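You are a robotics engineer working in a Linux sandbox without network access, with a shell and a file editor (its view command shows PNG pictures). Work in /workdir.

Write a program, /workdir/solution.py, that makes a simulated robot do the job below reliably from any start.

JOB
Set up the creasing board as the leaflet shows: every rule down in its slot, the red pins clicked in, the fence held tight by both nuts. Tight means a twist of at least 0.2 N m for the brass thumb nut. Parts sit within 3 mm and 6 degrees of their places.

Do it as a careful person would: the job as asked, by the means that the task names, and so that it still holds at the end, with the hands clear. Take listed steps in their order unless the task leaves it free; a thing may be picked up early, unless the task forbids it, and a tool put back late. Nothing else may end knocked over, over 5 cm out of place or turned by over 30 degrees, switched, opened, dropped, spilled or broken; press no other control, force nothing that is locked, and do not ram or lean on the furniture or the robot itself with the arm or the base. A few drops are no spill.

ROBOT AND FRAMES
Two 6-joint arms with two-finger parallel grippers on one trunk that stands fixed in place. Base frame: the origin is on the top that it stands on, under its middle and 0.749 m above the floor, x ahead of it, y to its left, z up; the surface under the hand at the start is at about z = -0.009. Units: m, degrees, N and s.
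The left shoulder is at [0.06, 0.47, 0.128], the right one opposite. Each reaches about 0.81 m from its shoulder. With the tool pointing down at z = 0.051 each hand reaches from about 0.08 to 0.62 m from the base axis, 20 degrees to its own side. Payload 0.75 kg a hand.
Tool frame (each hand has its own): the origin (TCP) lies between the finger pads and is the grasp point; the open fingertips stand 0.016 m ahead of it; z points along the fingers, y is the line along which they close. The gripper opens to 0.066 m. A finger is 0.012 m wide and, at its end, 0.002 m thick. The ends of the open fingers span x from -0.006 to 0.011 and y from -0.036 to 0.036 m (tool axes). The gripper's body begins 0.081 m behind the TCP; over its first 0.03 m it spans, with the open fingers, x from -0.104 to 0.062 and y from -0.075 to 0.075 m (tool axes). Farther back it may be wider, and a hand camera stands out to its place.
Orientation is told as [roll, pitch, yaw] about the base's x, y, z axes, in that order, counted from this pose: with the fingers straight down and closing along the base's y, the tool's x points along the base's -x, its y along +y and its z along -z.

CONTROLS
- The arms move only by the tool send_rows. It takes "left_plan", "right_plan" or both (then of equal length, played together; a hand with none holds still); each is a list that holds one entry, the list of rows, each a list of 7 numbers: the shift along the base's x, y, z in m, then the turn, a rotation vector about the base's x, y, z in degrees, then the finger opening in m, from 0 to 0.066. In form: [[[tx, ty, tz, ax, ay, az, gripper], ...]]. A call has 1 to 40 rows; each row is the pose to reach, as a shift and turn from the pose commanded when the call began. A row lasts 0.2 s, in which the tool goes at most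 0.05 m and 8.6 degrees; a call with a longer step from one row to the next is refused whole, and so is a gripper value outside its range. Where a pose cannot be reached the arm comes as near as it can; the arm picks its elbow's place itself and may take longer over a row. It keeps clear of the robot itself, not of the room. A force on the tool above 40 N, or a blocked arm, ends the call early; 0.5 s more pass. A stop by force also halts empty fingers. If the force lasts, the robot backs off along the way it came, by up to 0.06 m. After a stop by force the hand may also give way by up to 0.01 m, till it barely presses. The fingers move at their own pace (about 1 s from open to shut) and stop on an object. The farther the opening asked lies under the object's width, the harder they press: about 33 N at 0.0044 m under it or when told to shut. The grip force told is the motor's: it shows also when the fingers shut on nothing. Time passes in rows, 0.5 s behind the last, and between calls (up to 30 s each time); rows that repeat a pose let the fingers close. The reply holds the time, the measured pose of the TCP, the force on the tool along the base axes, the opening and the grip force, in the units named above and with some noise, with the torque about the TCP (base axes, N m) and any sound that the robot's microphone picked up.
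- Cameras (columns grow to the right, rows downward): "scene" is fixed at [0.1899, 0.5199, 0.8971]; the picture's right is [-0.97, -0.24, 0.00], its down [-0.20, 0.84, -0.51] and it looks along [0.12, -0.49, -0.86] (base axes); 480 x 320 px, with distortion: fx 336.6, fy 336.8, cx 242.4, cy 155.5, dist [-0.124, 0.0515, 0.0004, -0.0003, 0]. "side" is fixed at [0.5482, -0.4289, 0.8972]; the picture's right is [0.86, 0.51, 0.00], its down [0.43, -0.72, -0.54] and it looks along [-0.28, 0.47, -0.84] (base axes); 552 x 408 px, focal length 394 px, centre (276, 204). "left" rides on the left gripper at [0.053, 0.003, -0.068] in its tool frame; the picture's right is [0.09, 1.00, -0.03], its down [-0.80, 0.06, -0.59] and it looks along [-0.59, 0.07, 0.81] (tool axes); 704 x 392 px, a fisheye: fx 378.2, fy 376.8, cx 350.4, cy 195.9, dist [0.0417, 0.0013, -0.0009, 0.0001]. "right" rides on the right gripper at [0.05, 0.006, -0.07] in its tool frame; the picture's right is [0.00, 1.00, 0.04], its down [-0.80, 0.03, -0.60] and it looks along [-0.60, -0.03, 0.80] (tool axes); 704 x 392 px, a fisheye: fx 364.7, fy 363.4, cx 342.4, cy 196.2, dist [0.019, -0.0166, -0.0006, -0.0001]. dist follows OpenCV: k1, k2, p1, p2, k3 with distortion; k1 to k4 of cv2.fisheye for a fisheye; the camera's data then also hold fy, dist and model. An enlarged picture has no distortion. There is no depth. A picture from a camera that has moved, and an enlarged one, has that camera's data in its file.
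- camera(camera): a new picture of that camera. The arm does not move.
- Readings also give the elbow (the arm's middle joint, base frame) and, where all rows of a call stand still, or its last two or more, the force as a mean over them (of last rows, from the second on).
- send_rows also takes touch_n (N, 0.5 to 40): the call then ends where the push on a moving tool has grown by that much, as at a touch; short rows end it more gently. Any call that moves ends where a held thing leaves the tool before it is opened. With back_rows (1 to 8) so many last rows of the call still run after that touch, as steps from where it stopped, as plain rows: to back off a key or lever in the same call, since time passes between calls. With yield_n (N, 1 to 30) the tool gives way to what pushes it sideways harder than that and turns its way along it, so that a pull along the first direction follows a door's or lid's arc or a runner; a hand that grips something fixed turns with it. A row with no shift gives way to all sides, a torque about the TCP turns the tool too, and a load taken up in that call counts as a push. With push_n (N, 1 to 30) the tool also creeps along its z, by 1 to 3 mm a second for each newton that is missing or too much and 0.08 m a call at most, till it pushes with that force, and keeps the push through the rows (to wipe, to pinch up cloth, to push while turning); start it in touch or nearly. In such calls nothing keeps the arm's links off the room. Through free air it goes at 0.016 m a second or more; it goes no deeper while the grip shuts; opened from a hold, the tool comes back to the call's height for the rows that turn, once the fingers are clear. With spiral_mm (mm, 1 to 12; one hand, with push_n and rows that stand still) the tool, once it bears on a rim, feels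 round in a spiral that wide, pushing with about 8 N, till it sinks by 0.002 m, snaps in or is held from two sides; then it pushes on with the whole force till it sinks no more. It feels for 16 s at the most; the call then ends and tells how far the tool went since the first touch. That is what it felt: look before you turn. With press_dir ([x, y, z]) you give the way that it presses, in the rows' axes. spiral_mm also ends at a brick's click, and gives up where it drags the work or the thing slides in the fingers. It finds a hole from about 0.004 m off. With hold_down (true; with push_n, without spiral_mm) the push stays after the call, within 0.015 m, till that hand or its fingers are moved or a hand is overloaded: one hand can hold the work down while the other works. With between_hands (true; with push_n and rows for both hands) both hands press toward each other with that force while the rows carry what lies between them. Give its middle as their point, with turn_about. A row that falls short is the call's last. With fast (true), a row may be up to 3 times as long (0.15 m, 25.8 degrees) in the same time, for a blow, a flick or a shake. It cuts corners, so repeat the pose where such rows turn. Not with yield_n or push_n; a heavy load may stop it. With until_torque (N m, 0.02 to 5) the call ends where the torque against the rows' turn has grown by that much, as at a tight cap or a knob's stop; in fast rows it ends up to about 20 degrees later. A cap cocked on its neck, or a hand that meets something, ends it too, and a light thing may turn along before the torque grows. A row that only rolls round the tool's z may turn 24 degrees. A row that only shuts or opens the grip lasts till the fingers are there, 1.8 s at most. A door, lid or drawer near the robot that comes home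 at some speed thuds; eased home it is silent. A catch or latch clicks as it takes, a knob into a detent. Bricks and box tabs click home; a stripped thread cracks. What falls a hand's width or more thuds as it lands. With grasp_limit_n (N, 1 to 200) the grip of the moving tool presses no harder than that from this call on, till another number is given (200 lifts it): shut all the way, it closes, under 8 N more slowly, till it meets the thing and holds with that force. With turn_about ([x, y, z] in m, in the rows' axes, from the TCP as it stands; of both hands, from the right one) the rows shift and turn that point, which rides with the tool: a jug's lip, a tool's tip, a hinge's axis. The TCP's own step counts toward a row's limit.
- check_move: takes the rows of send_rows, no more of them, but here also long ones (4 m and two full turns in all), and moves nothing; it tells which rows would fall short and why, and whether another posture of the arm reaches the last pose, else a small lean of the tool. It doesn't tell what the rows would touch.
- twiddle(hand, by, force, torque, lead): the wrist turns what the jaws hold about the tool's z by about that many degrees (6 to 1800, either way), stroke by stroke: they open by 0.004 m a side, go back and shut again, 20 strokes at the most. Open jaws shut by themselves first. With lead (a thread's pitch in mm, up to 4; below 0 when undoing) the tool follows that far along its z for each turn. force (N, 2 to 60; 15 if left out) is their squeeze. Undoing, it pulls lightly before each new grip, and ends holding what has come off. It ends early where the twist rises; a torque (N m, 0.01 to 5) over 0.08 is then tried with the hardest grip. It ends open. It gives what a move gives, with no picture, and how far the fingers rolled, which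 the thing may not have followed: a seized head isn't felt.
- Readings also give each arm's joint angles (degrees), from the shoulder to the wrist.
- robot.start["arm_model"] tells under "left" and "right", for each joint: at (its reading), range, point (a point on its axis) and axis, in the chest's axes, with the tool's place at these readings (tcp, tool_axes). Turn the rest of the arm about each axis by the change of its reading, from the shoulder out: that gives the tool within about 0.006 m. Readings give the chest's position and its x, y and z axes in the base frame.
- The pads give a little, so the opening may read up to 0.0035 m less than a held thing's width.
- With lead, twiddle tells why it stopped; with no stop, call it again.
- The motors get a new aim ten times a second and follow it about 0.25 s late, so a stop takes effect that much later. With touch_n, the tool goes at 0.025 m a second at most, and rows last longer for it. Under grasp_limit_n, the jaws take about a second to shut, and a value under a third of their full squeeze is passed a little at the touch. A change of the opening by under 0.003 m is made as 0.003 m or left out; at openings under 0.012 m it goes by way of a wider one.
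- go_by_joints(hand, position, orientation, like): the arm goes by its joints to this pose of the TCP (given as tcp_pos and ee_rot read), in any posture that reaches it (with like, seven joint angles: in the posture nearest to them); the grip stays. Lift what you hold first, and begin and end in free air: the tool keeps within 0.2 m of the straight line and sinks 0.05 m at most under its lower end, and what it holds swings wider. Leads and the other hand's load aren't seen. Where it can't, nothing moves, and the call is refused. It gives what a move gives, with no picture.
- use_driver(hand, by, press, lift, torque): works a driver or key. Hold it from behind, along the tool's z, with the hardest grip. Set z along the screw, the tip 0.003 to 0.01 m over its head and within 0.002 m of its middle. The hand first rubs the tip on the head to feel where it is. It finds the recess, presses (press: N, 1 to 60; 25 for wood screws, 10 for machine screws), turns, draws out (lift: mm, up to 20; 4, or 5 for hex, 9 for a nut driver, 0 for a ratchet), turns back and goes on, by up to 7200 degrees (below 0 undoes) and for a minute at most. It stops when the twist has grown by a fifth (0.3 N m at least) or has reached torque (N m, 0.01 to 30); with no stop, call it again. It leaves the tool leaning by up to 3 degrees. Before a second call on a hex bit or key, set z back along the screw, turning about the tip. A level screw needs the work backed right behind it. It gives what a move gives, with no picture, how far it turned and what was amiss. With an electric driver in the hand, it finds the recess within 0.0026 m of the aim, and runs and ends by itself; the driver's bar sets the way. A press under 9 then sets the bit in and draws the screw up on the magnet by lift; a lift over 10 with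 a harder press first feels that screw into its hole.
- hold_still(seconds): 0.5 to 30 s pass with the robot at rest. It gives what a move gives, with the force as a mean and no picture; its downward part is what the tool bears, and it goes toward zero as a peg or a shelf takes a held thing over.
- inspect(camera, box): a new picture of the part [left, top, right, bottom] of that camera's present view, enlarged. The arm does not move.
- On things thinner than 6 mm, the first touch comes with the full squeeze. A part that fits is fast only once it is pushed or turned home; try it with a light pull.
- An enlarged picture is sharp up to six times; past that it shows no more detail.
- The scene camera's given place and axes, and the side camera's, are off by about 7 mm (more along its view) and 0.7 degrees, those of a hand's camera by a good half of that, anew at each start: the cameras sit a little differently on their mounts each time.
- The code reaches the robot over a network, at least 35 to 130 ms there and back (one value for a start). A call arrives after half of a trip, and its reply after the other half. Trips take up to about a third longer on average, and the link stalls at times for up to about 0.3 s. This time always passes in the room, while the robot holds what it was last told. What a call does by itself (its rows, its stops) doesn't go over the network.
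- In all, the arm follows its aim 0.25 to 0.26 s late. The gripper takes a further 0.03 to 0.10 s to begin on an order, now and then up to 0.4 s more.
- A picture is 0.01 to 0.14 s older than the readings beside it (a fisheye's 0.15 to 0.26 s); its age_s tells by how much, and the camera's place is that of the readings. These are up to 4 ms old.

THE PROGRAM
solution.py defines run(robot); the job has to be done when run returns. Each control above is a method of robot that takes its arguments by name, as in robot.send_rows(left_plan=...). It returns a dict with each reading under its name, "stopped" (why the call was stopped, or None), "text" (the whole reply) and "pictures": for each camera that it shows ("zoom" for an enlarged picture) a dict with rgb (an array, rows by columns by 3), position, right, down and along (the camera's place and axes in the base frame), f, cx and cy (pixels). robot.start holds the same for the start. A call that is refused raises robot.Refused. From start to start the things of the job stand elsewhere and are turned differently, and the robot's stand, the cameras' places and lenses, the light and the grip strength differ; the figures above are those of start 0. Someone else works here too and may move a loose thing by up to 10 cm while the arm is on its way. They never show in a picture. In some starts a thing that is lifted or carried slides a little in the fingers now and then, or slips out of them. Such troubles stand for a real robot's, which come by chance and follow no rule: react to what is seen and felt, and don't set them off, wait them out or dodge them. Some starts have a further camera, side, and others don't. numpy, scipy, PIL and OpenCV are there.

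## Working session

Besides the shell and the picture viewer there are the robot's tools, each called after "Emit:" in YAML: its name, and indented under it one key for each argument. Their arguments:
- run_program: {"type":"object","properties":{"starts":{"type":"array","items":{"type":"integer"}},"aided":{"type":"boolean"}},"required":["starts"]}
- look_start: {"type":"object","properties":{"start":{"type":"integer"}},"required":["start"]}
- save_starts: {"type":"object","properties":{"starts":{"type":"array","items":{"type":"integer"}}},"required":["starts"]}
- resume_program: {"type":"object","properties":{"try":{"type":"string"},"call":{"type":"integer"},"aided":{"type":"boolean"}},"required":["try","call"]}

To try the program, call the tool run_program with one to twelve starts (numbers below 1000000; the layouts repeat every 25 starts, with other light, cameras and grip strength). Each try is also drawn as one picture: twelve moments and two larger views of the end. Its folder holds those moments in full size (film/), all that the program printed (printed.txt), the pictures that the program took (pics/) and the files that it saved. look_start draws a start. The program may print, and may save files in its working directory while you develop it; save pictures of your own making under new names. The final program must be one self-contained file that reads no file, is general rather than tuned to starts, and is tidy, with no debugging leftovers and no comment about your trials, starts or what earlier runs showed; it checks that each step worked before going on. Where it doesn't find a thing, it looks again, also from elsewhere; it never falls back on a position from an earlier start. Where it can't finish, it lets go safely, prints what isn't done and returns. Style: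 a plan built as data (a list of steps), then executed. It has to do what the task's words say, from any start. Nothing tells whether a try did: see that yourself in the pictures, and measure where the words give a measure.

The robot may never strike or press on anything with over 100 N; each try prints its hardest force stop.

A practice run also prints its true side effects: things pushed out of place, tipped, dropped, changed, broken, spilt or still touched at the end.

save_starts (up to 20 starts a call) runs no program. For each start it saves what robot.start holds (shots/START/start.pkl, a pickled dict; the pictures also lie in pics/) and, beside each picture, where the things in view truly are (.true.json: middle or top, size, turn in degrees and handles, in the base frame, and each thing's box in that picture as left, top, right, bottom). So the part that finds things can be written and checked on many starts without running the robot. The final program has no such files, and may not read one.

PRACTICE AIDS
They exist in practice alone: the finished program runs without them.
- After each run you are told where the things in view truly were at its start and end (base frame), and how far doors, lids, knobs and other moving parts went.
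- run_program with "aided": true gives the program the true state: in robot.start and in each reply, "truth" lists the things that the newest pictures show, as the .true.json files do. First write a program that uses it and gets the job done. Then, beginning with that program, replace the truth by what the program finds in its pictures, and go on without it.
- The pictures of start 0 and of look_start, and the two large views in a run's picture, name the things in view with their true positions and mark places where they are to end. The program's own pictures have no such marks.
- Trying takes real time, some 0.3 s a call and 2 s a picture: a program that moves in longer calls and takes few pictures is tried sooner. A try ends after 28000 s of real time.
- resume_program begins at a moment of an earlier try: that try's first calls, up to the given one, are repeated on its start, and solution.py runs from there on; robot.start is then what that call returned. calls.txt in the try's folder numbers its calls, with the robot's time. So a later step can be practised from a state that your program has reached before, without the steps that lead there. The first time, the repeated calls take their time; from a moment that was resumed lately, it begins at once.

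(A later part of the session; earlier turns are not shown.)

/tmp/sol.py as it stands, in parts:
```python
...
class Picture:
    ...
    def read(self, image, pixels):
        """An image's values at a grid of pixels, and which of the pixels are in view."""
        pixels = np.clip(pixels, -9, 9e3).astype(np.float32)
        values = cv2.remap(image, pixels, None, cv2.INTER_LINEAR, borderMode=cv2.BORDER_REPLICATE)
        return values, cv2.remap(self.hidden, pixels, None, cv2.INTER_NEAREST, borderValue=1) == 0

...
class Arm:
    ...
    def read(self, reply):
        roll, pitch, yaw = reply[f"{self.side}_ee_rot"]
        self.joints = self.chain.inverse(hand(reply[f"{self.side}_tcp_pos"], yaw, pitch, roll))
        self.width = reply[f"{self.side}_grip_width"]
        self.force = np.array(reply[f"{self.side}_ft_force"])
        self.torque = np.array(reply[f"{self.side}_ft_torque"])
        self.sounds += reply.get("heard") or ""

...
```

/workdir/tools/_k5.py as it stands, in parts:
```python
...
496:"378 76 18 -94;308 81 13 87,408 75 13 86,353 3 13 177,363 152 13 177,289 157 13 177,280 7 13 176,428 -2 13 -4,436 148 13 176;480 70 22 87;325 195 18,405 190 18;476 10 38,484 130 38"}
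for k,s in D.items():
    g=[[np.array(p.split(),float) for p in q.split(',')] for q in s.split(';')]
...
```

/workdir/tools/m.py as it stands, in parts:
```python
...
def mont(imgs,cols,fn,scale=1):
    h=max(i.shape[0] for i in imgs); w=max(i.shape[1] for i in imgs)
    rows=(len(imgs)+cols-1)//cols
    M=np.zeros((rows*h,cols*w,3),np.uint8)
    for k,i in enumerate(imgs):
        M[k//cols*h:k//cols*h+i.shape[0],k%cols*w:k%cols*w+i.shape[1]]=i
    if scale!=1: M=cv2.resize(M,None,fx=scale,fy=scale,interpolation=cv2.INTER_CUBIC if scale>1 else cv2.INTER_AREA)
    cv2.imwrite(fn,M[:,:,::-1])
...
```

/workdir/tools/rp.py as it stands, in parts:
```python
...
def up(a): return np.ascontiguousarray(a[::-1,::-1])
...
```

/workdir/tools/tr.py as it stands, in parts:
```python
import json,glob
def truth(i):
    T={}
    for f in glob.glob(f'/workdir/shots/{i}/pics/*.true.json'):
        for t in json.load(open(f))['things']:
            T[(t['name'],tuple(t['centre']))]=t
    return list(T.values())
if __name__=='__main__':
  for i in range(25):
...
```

```bash
cd /workdir/tools
python3 - <<'E'
s=open('_k5.py').read()
a=s.index('D={'); b=s.index('for k,s in D.items()'); c=s.index('ims=[]')
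D='''D={
497:"326 101 13 -87;356 102 8 93,256 98 8 93,310 26 8 -177,303 175 8 -177,377 179 8 -177,384 29 8 -177,236 22 8 -177,229 172 8 -177;428 105 17 -87;261 214 13,341 217 13;425 166 33,431 46 33",
498:"327 168 22 -93;257 172 18 87,357 166 18 -93,311 244 18 -3,304 94 18 -3,385 241 18 -3,236 247 18 -3,229 98 18 -3,377 91 18 -3;430 164 27 87;352 282 23,273 286 23;432 223 43,426 103 43",
499:"371 91 22 -88;401 92 18 -88,301 90 18 92,349 166 18 -178,354 16 18 -178,424 168 18 -178,427 18 18 -178,279 13 18 -178,275 163 18 -178;474 94 27 -88;388 207 23,308 204 23;475 35 43,471 155 43",
500:"353 -13 14 -93;283 -9 9 87,382 -15 9 -93,329 -87 9 -3,338 63 9 177,264 67 9 177,254 -83 9 -3,402 -91 9 -4,411 58 9 177;455 -19 18 -93;380 100 14,300 105 14;458 41 34,451 -79 34",
501:"341 54 15 -90;271 54 11 90,370 54 11 90,320 -21 11 0,321 129 11 180,247 129 11 180,247 -21 11 180,394 -21 11 180,394 129 11 180;443 54 20 -91;281 169 16,361 169 16;443 -6 36,443 114 36",
502:"367 34 19 100;338 29 14 100,436 45 14 -80,375 111 14 -170,399 -37 14 10,301 98 14 -170,447 123 14 10,473 -24 14 -170,327 -49 14 10;267 16 23 100;446 -69 19,367 -83 19;277 -42 39,257 76 39",
503:"223 32 21 -176;218 102 16 -176,226 2 16 -176,147 47 16 95,297 57 16 94,291 131 16 -86,302 -16 16 95,153 -28 16 95,141 120 16 94;231 -69 25 -176;333 101 21,340 21 22;291 -65 41,171 -74 41",
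504:"282 135 16 1;282 165 12 -179,284 65 12 -179,357 117 12 91,208 114 12 91,357 190 12 91,358 43 12 91,208 40 12 91,207 188 12 91;281 237 21 -179;167 154 17,168 74 17;341 238 37,221 237 37",
505:"305 -14 17 156;333 51 12 -24,293 -41 12 156,244 35 12 -114,381 -26 12 66,274 102 12 -114,411 42 12 -114,214 -33 12 -114,352 -93 12 66;264 -107 21 156;434 -5 17;318 -131 37,209 -83 37",
506:"368 108 22 -95;398 106 18 85,298 114 18 85,355 184 18 175,341 35 18 175,428 178 18 175,416 29 18 -5,268 41 18 175,280 191 18 175;470 99 27 -95;398 221 23,318 228 23;475 159 43,464 40 43",
507:"348 114 16 -86;278 108 11 94,378 116 11 95,322 187 11 -176,334 38 11 -176,396 193 11 -176,248 182 11 -176,260 32 11 -176,407 44 11 -175;449 123 21 -86;279 224 17,359 231 17;454 62 37,445 182 36",
508:"325 143 16 -86;355 146 12 95,255 138 12 94,299 217 12 -175,311 67 12 4,373 222 12 -176,225 211 12 -176,237 61 12 -176,385 73 12 -175;427 151 21 94;256 253 17,336 260 17;422 211 37,431 92 37"}
'''
tail='''import json
ims=[]
for k in D:
    fs=sorted(glob.glob(f'/workdir/runs/053_start{k}/pics/*.png'),key=lambda f:int(os.path.basename(f).split('_')[0]))
    f=[f for f in (fs[-3],fs[-17]) if json.load(open(f[:-3]+'json'))['f']<480][0]
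    ims.append(cv2.putText(up(cv2.imread(f)[:,:,::-1]),str(k),(10,690),0,1.6,(255,255,0),3))
mont(ims,4,'/workdir/v/a.png',0.62)
'''
open('_k6.py','w').write(s[:a]+D+s[b:c]+tail)
E
python3 _k6.py; for k in 498 506 507; do echo $k; grep -v "s send_rows$\|s inspect$\|s go_by_joints$" ../runs/053_start$k/calls.txt | cut -c1-160 | head; done
```

```text
497 ['8x 1.4mm', '1x 1.4mm', '2x 1.7mm', '2x 0.7mm'] deg 0
498 ['8x 1.4mm', '1x 1.8mm', '2x 1.1mm', '2x 0.7mm'] deg 0
499 ['8x 1.7mm', '1x 1.3mm', '2x 1.2mm', '2x 0.7mm'] deg 0
500 ['8x 1.3mm', '1x 0.8mm', '2x 1.4mm', '2x 1.1mm'] deg 1
501 ['8x 1.1mm', '1x 0.5mm', '2x 0.5mm', '2x 0.5mm'] deg 1
502 ['8x 1.5mm', '1x 0.7mm', '2x 0.6mm', '2x 1.2mm'] deg 0
503 ['8x 1.5mm', '1x 1.3mm', '2x 1.4mm', '2x 1.3mm'] deg 1
504 ['8x 1.1mm', '1x 0.9mm', '2x 1.2mm', '2x 1.4mm'] deg 0
505 ['8x 1.3mm', '1x 0.7mm', '1x 1.2mm', '2x 0.8mm'] deg 0
506 ['8x 1.0mm', '1x 0.6mm', '2x 0.6mm', '2x 0.9mm'] deg 0
507 ['8x 1.2mm', '1x 2.1mm', '2x 1.4mm', '2x 1.3mm'] deg 1
508 ['8x 1.5mm', '1x 1.0mm', '2x 1.4mm', '2x 1.8mm'] deg 1
498
506
507
```

View /workdir/v/a.png

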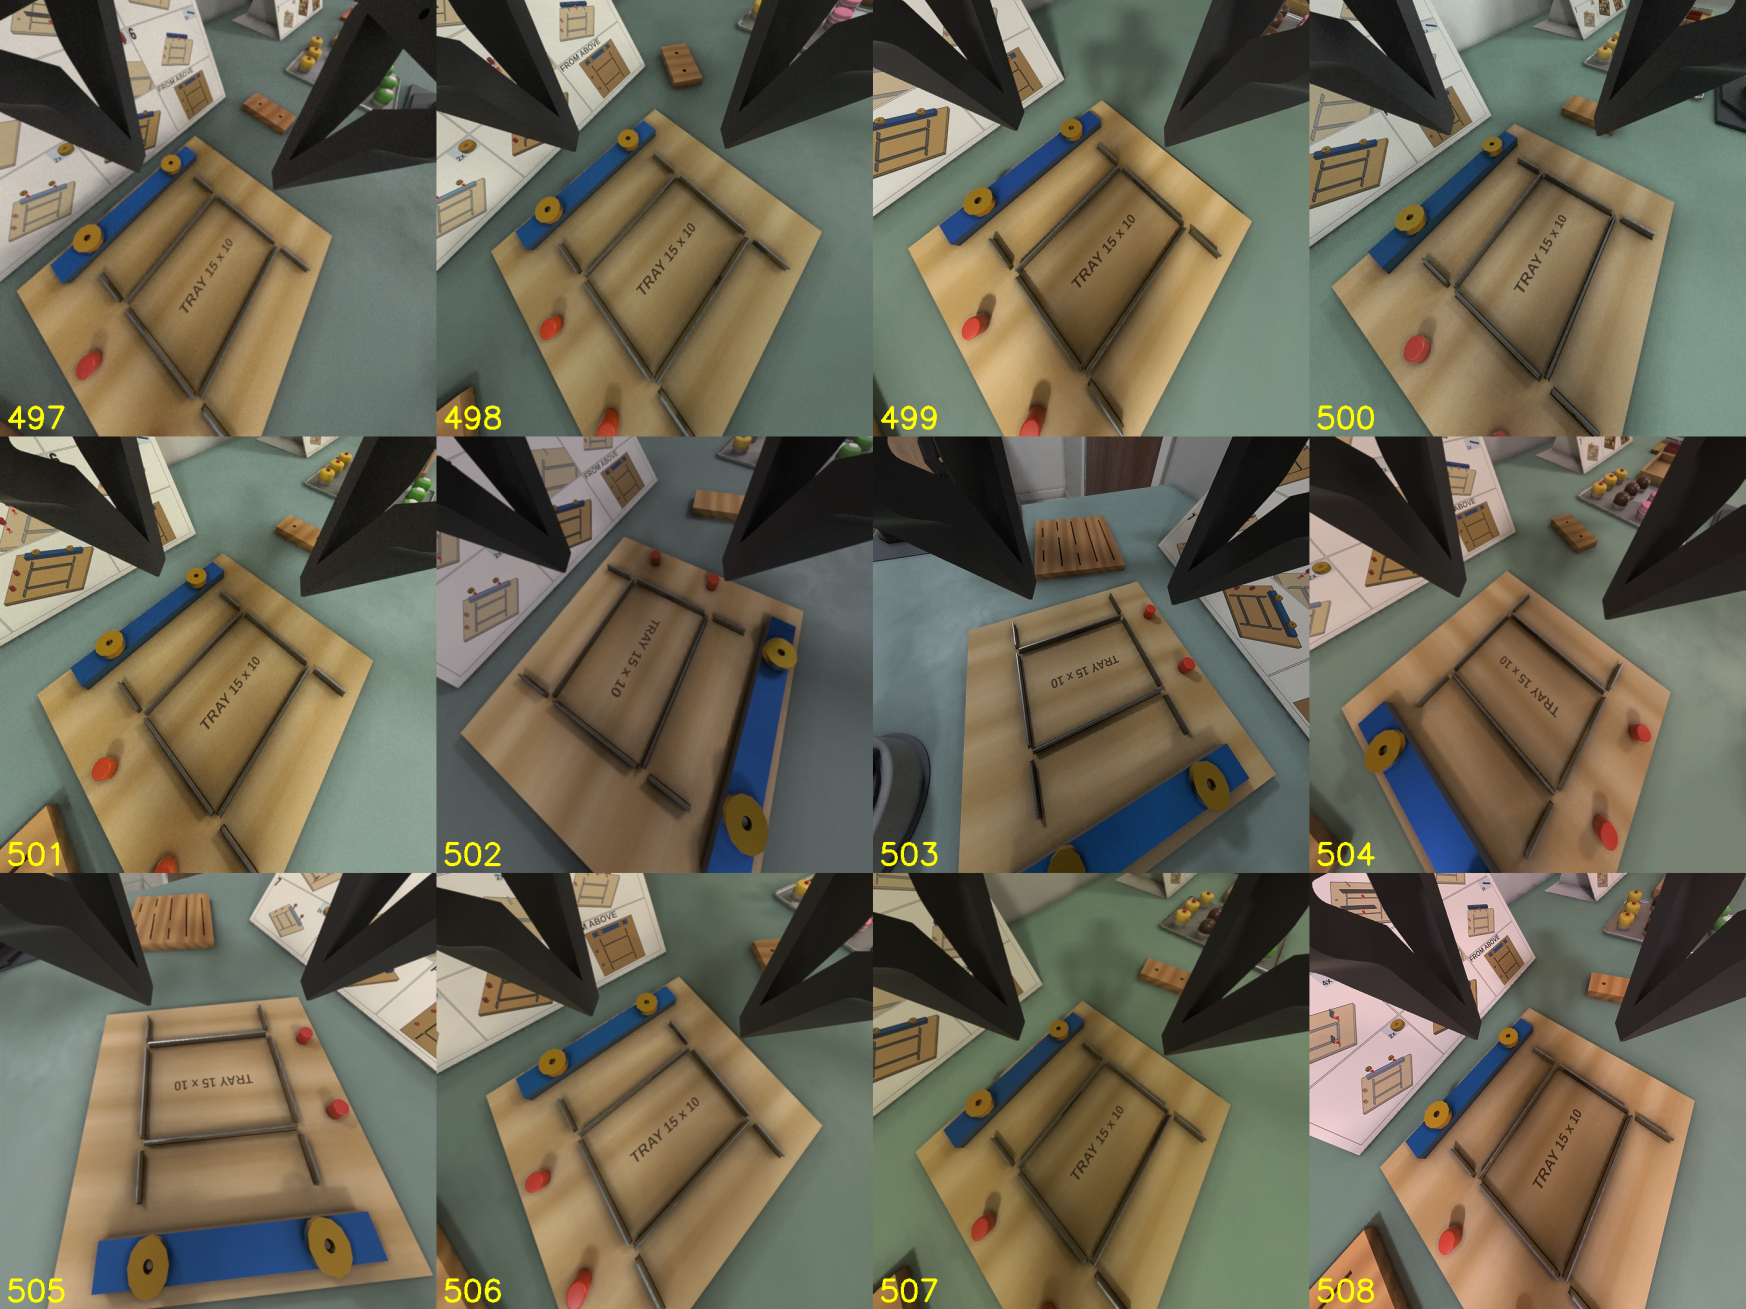

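```bash
cd /workdir && md5sum solution.py && wc -l solution.py && python3 -m py_compile solution.py && echo compiled && grep -n -i -E "truth|open\(|pickle|imwrite|\.save\(|debug|TODO|start [0-9]" solution.py | head -20; ls; ls -d */ | head -30
```

```text
9f6ebc0decc2934adf3b976c4765060f  solution.py
2106 solution.py
compiled
__pycache__
build.py
exp
pics
runs
shots
solution.py
src
start0
tools
v
__pycache__/
exp/
pics/
runs/
shots/
src/
start0/
tools/
v/
```

```bash
cd /workdir && find . -maxdepth 3 -type d \( -name "*498*" -o -name "*507*" -o -name "*506*" \) | head; 
```

```text
./runs/053_start498
./runs/053_start507
./runs/053_start506
```

```bash
cd /workdir && for s in 498 507; do echo == $s; cat runs/053_start$s/printed.txt; ls runs/053_start$s; ls runs/053_start$s/pics | wc -l; ls runs/053_start$s/film; wc -l runs/053_start$s/calls.txt; grep -n -i -E "left the tool|thud" runs/053_start$s/calls.txt | cut -c1-250; done; cat tools/fin.py; cat tools/_k4.py
```

```text
== 498
Setback: the left arm: stopped in row 5 (left hand): the held thing left the tool; the commanded pose is now the measured one
Setback: the fingers do not get down beside the red pin
The creasing board is set up.
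calls.txt
film
film.png
pics
printed.txt
solution.py
432
00_0s.png
01_51s.png
02_102s.png
03_193s.png
04_303s.png
05_463s.png
06_676s.png
07_832s.png
08_1026s.png
09_1336s.png
10_1661s.png
11_1960s.png
1398 runs/053_start498/calls.txt
== 507
Setback: the left arm: stopped in row 6 (left hand): the held thing left the tool; the commanded pose is now the measured one
The creasing board is set up.
calls.txt
film
film.png
pics
printed.txt
solution.py
460
00_0s.png
01_52s.png
02_103s.png
03_209s.png
04_324s.png
05_502s.png
06_688s.png
07_852s.png
08_1051s.png
09_1438s.png
10_1768s.png
11_2076s.png
1533 runs/053_start507/calls.txt
"""fin.py run: last known tilts of the parts, and all tilts at rest"""
from rp import *
for d in sorted(glob.glob(f'/workdir/runs/{sys.argv[1]}_*')):
    L=log(d); last={}; rest={}
    for l in L:
        T=l[2].get('truth') or []
        for nm in set(t['name'] for t in T):
            v=[t.get('tilt') for t in T if t['name']==nm]
            if len(v)>=len(last.get(nm,[])): last[nm]=v
            rest.setdefault(nm,set()).update(int(round(t['tilt'],-1)) for t in T if t['name']==nm and t['centre'][2]<0.035 and 'tilt' in t)
    K=[k for k in sorted(last) if any(w in k for w in('creasing rule','side pin','thumb nut','fence'))]
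    print(d[-3:],' '.join(f'{k[:3]}{last[k]}' for k in K if max(last[k])>3),'| rests',' '.join(f'{k[:3]}{sorted(rest[k]-{0})}' for k in K if 'rule' not in k)); log.cache_clear()
from rp import *
ims=[]
for d in sorted(glob.glob(f'/workdir/runs/{sys.argv[1]}_*')):
    fs=sorted(glob.glob(d+'/pics/*.png'),key=lambda f:int(os.path.basename(f).split('_')[0]))
    ims.append(cv2.putText(up(cv2.imread(fs[-3])[:,:,::-1]),d[-3:],(10,690),0,1.6,(255,255,0),3))
mont(ims,4,'/workdir/v/a.png',0.62)
```

```bash
cd /workdir && sed -n 1,5p runs/053_start498/calls.txt | cut -c1-300; awk '{print NF}' runs/053_start498/calls.txt | sort -n | uniq -c; grep -n -i stop runs/053_start498/calls.txt | cut -c1-200 | head -20; ls runs/053_start498/pics | sed -n 1,432p | grep png | tr '\n' ' ' | cut -c1-3500
```

```text
1 1.1 s go_by_joints
2 2.3 s go_by_joints
3 4.9 s send_rows
4 5.2 s inspect
5 6.2 s inspect
   1398 4
000_left.png 000_right.png 000_scene.png 000_side.png 004_zoom.png 006_zoom.png 016_zoom.png 019_zoom.png 021_zoom.png 024_zoom.png 026_zoom.png 029_zoom.png 031_zoom.png 034_zoom.png 036_zoom.png 039_zoom.png 041_zoom.png 043_zoom.png 055_zoom.png 057_zoom.png 060_zoom.png 063_zoom.png 065_zoom.png 068_zoom.png 071_zoom.png 073_zoom.png 076_zoom.png 078_zoom.png 083_zoom.png 088_zoom.png 090_zoom.png 093_zoom.png 095_zoom.png 097_zoom.png 099_zoom.png 102_zoom.png 1037_zoom.png 104_zoom.png 1075_zoom.png 107_zoom.png 1098_zoom.png 1122_zoom.png 1147_zoom.png 1150_zoom.png 1152_zoom.png 1156_zoom.png 1158_zoom.png 1160_zoom.png 1164_zoom.png 1178_zoom.png 1179_zoom.png 1181_zoom.png 1195_zoom.png 1196_zoom.png 1198_zoom.png 1217_zoom.png 1219_zoom.png 1221_zoom.png 1223_zoom.png 1241_zoom.png 1261_zoom.png 1279_zoom.png 128_zoom.png 1298_zoom.png 1321_zoom.png 1357_zoom.png 1394_zoom.png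 1414_zoom.png 1436_zoom.png 1461_zoom.png 1463_zoom.png 1465_zoom.png 149_zoom.png 151_zoom.png 153_zoom.png 155_zoom.png 158_zoom.png 160_zoom.png 162_zoom.png 185_zoom.png 187_zoom.png 189_zoom.png 192_zoom.png 206_zoom.png 225_zoom.png 227_zoom.png 229_zoom.png 232_zoom.png 234_zoom.png 236_zoom.png 238_zoom.png 240_zoom.png 242_zoom.png 245_zoom.png 247_zoom.png 249_zoom.png 263_zoom.png 282_zoom.png 284_zoom.png 286_zoom.png 288_zoom.png 290_zoom.png 293_zoom.png 295_zoom.png 310_zoom.png 330_zoom.png 332_zoom.png 334_zoom.png 336_zoom.png 338_zoom.png 340_zoom.png 342_zoom.png 356_zoom.png 377_zoom.png 379_zoom.png 381_zoom.png 383_zoom.png 385_zoom.png 388_zoom.png 390_zoom.png 404_zoom.png 424_zoom.png 426_zoom.png 428_zoom.png 430_zoom.png 433_zoom.png 435_zoom.png 437_zoom.png 451_zoom.png 470_zoom.png 472_zoom.png 474_zoom.png 476_zoom.png 478_zoom.png 480_zoom.png 483_zoom.png 498_zoom.png 518_zoom.png 520_zoom.png 522_zoom.png 526_zoom.png 528_zoom.png 530_zoom.png 532_zoom.png 546_zoom.png 548_zoom.png 566_zoom.png 567_zoom.png 584_zoom.png 586_zoom.png 588_zoom.png 614_zoom.png 616_zoom.png 618_zoom.png 623_zoom.png 625_zoom.png 628_zoom.png 630_zoom.png 648_zoom.png 654_zoom.png 656_zoom.png 658_zoom.png 673_zoom.png 675_zoom.png 693_zoom.png 694_zoom.png 712_zoom.png 715_zoom.png 717_zoom.png 740_zoom.png 742_zoom.png 744_zoom.png 746_zoom.png 749_zoom.png 751_zoom.png 753_zoom.png 755_zoom.png 757_zoom.png 759_zoom.png 761_zoom.png 763_zoom.png 765_zoom.png 767_zoom.png 769_zoom.png 771_zoom.png 773_zoom.png 775_zoom.png 777_zoom.png 779_zoom.png 784_zoom.png 787_zoom.png 789_zoom.png 791_zoom.png 795_zoom.png 808_zoom.png 809_zoom.png 811_zoom.png 839_zoom.png 841_zoom.png 843_zoom.png 845_zoom.png 849_zoom.png 851_zoom.png 853_zoom.png 857_zoom.png 874_zoom.png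 875_zoom.png 892_zoom.png 894_zoom.png 896_zoom.png 898_zoom.png 919_zoom.png 937_zoom.png 956_zoom.png 978_zoom.png 999_zoom.png 
```

View /workdir/runs/053_start498/film.png

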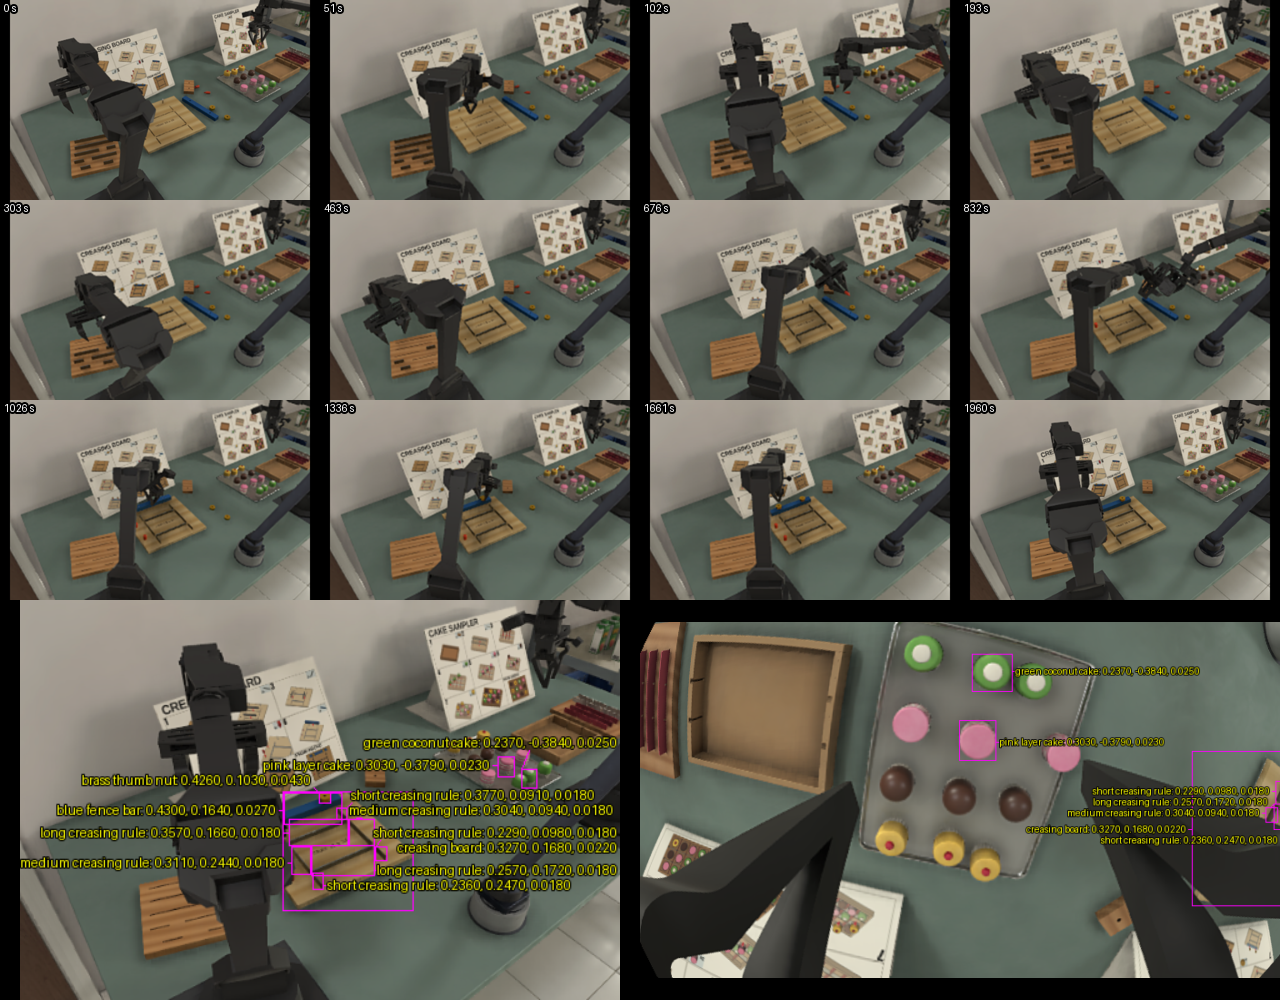

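View /workdir/runs/053_start507/film.png

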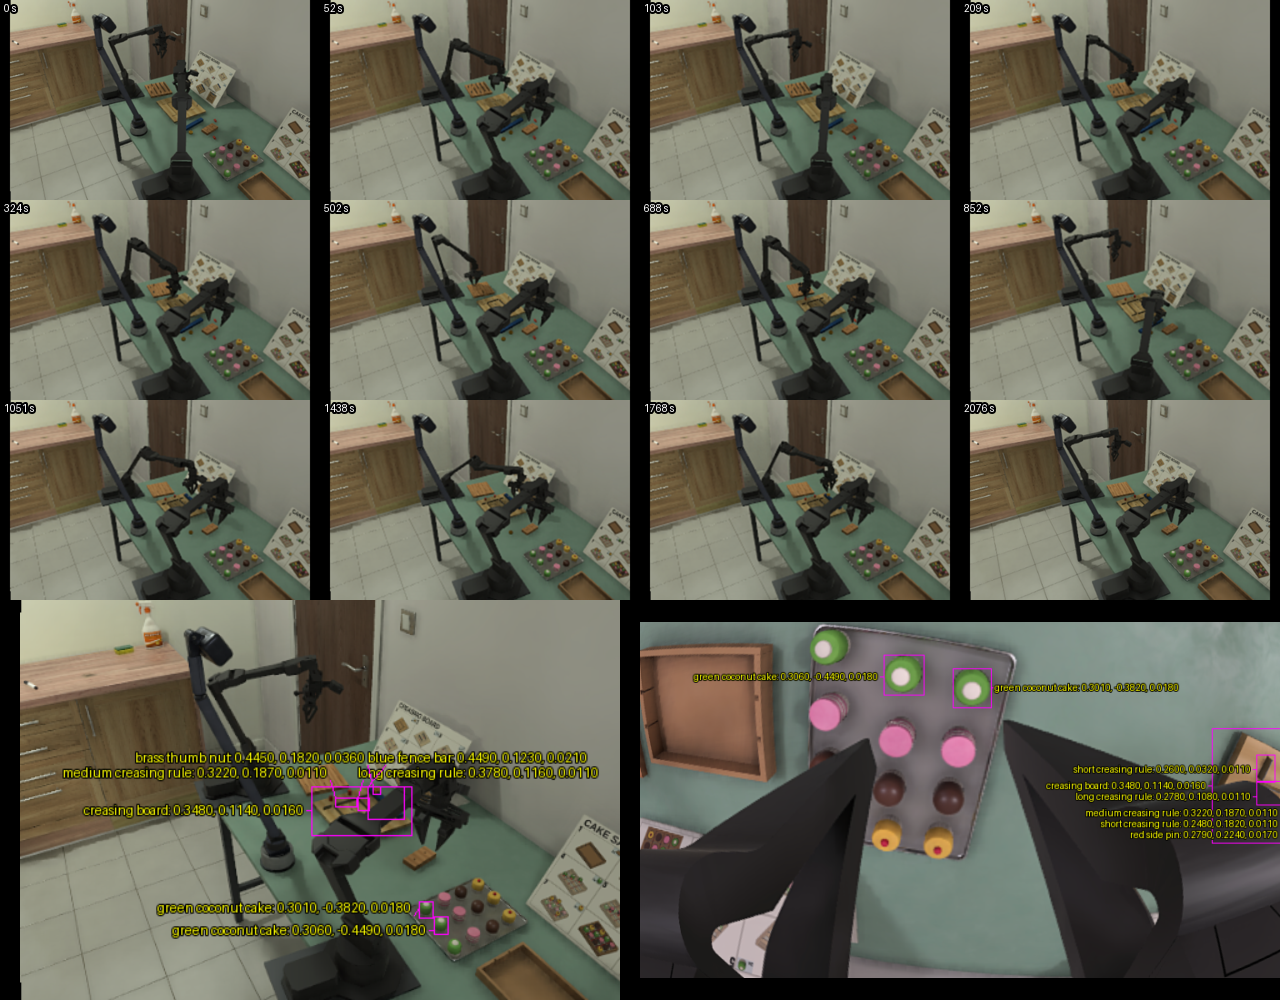

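```bash
cd /workdir && cat tools/shw.py; sed -n 160,206p runs/053_start498/calls.txt | tr '\n' ';'; echo; ls runs/053_start507/pics | grep png | sort -n | sed 's/_zoom.png//' | tr '\n' ' '
cat > /tmp/m.py <<'E'
import cv2,sys,numpy as np
d=sys.argv[1]; ns=sys.argv[3].split(','); ims=[]
for n in ns:
    im=cv2.imread(f'/workdir/runs/{d}/pics/{int(n):03d}_zoom.png'); im=cv2.resize(im,(352,352)); cv2.putText(im,n,(5,25),0,0.8,(0,255,255),2); ims.append(im)
while len(ims)%4: ims.append(np.zeros_like(ims[0]))
cv2.imwrite(sys.argv[2],np.vstack([np.hstack(ims[i:i+4]) for i in range(0,len(ims),4)]))
E
python3 /tmp/m.py 053_start498 /workdir/v/s498.png 128,149,158,160,162,185,187,189,192,206,225,227
```

```text
"""shw.py cols scale run:n,n,n run:n.. : montage of given pictures"""
import sys; sys.path.insert(0,'/workdir/tools')
from rp import *
ims=[]
for a in sys.argv[3:]:
    r,ns=a.split(':')
    for n in map(int,ns.split(',')): ims.append(cv2.putText(up(img(r,n)),f'{r.split("start")[-1]}:{n}',(10,690),0,1.6,(255,255,0),3))
mont(ims,int(sys.argv[1]),'/workdir/v/a.png',float(sys.argv[2]))
160 232.6 s inspect;161 240.9 s send_rows;162 241.3 s inspect;163 242.1 s send_rows;164 242.9 s send_rows;165 243.6 s send_rows;166 244.4 s send_rows;167 245.2 s send_rows;168 245.9 s send_rows;169 246.7 s send_rows;170 247.5 s send_rows;171 248.2 s send_rows;172 249.6 s send_rows;173 251.4 s send_rows;174 255.2 s send_rows;175 255.6 s inspect;176 256.4 s send_rows;177 257.1 s send_rows;178 257.9 s send_rows;179 258.7 s send_rows;180 259.5 s send_rows;181 260.2 s send_rows;182 261.0 s send_rows;183 261.8 s send_rows;184 262.6 s send_rows;185 263.3 s send_rows;186 264.1 s send_rows;187 264.9 s send_rows;188 265.8 s send_rows;189 267.4 s send_rows;190 269.0 s send_rows;191 271.4 s send_rows;192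 277.8 s send_rows;193 278.2 s inspect;194 280.2 s send_rows;195 280.6 s inspect;196 282.4 s send_rows;197 282.7 s inspect;198 287.2 s send_rows;199 287.6 s inspect;200 289.2 s send_rows;201 289.6 s inspect;202 291.4 s send_rows;203 291.7 s inspect;204 294.2 s send_rows;205 294.6 s inspect;206 296.4 s send_rows;
000_left.png 000_right.png 000_scene.png 000_side.png 005 006 016 019 021 024 026 029 031 034 036 039 041 043 055 058 060 063 065 068 071 073 076 078 083 088 090 093 095 097 099 102 104 107 131 152 154 157 159 161 163 166 183 203 205 207 209 211 214 216 231 251 254 256 258 260 262 265 278 299 301 303 305 307 309 311 325 344 346 348 351 353 355 357 371 402 422 425 427 429 431 433 435 449 469 471 473 475 477 479 481 496 515 517 519 524 526 528 530 545 547 569 570 587 589 591 612 614 616 621 623 625 628 642 644 665 666 685 687 689 711 713 715 720 722 724 726 728 743 744 746 767 769 771 773 775 789 790 792 819 821 823 825 830 832 834 836 850 851 867 869 871 873 894 896 898 900 902 904 906 908 922 923 936 937 957 959 961 963 981 998 1015 1038 1064 1097 1140 1168 1197 1225 1227 1229 1231 1233 1235 1237 1239 1241 1243 1245 1247 1249 1251 1253 1255 1257 1259 1261 1263 1268 1270 1273 1275 1290 1291 1308 1310 1312 1314 1328 1329 1347 1349 1351 1353 1372 1392 1410 1429 1453 1491 1529 1551 1574 1598 1600 1602 
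```

View /workdir/v/s498.png

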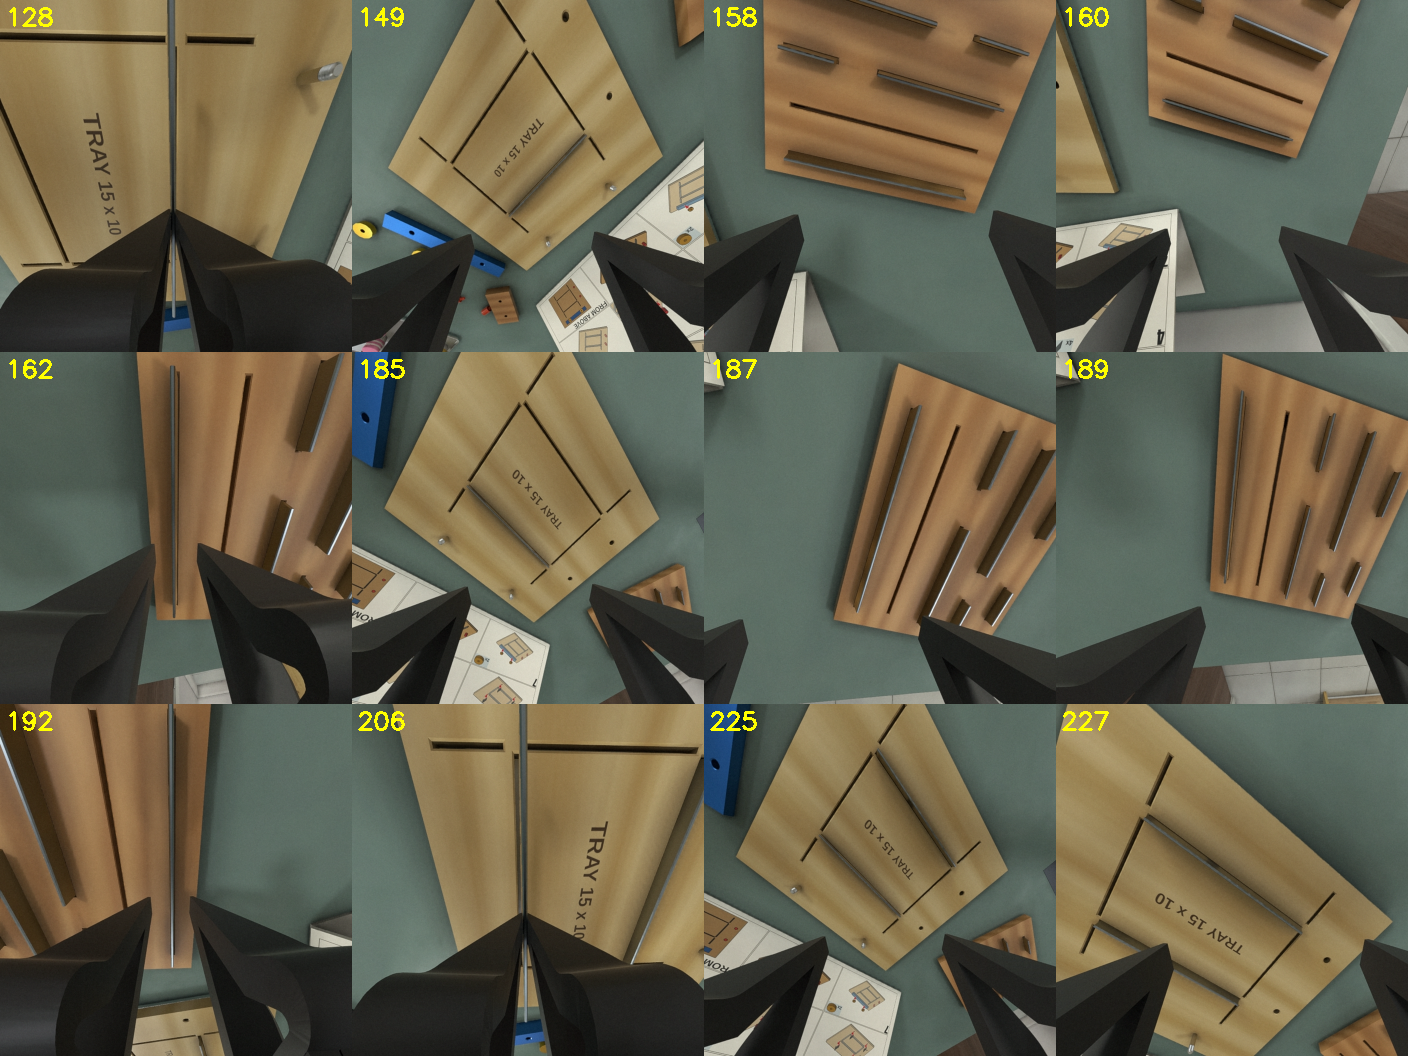

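```bash
cd /workdir && python3 /tmp/m.py 053_start507 /workdir/v/s507.png 1225,1227,1231,1237,1263,1268,1275,1290,1291,1308,1314,1328,1329,1598,1600,1602; python3 /tmp/m.py 053_start507 /workdir/v/s507b.png 371,402,422,850,851,867,873,894,896,904,908,922,923,936,937,957
```

```text
(no output)
```

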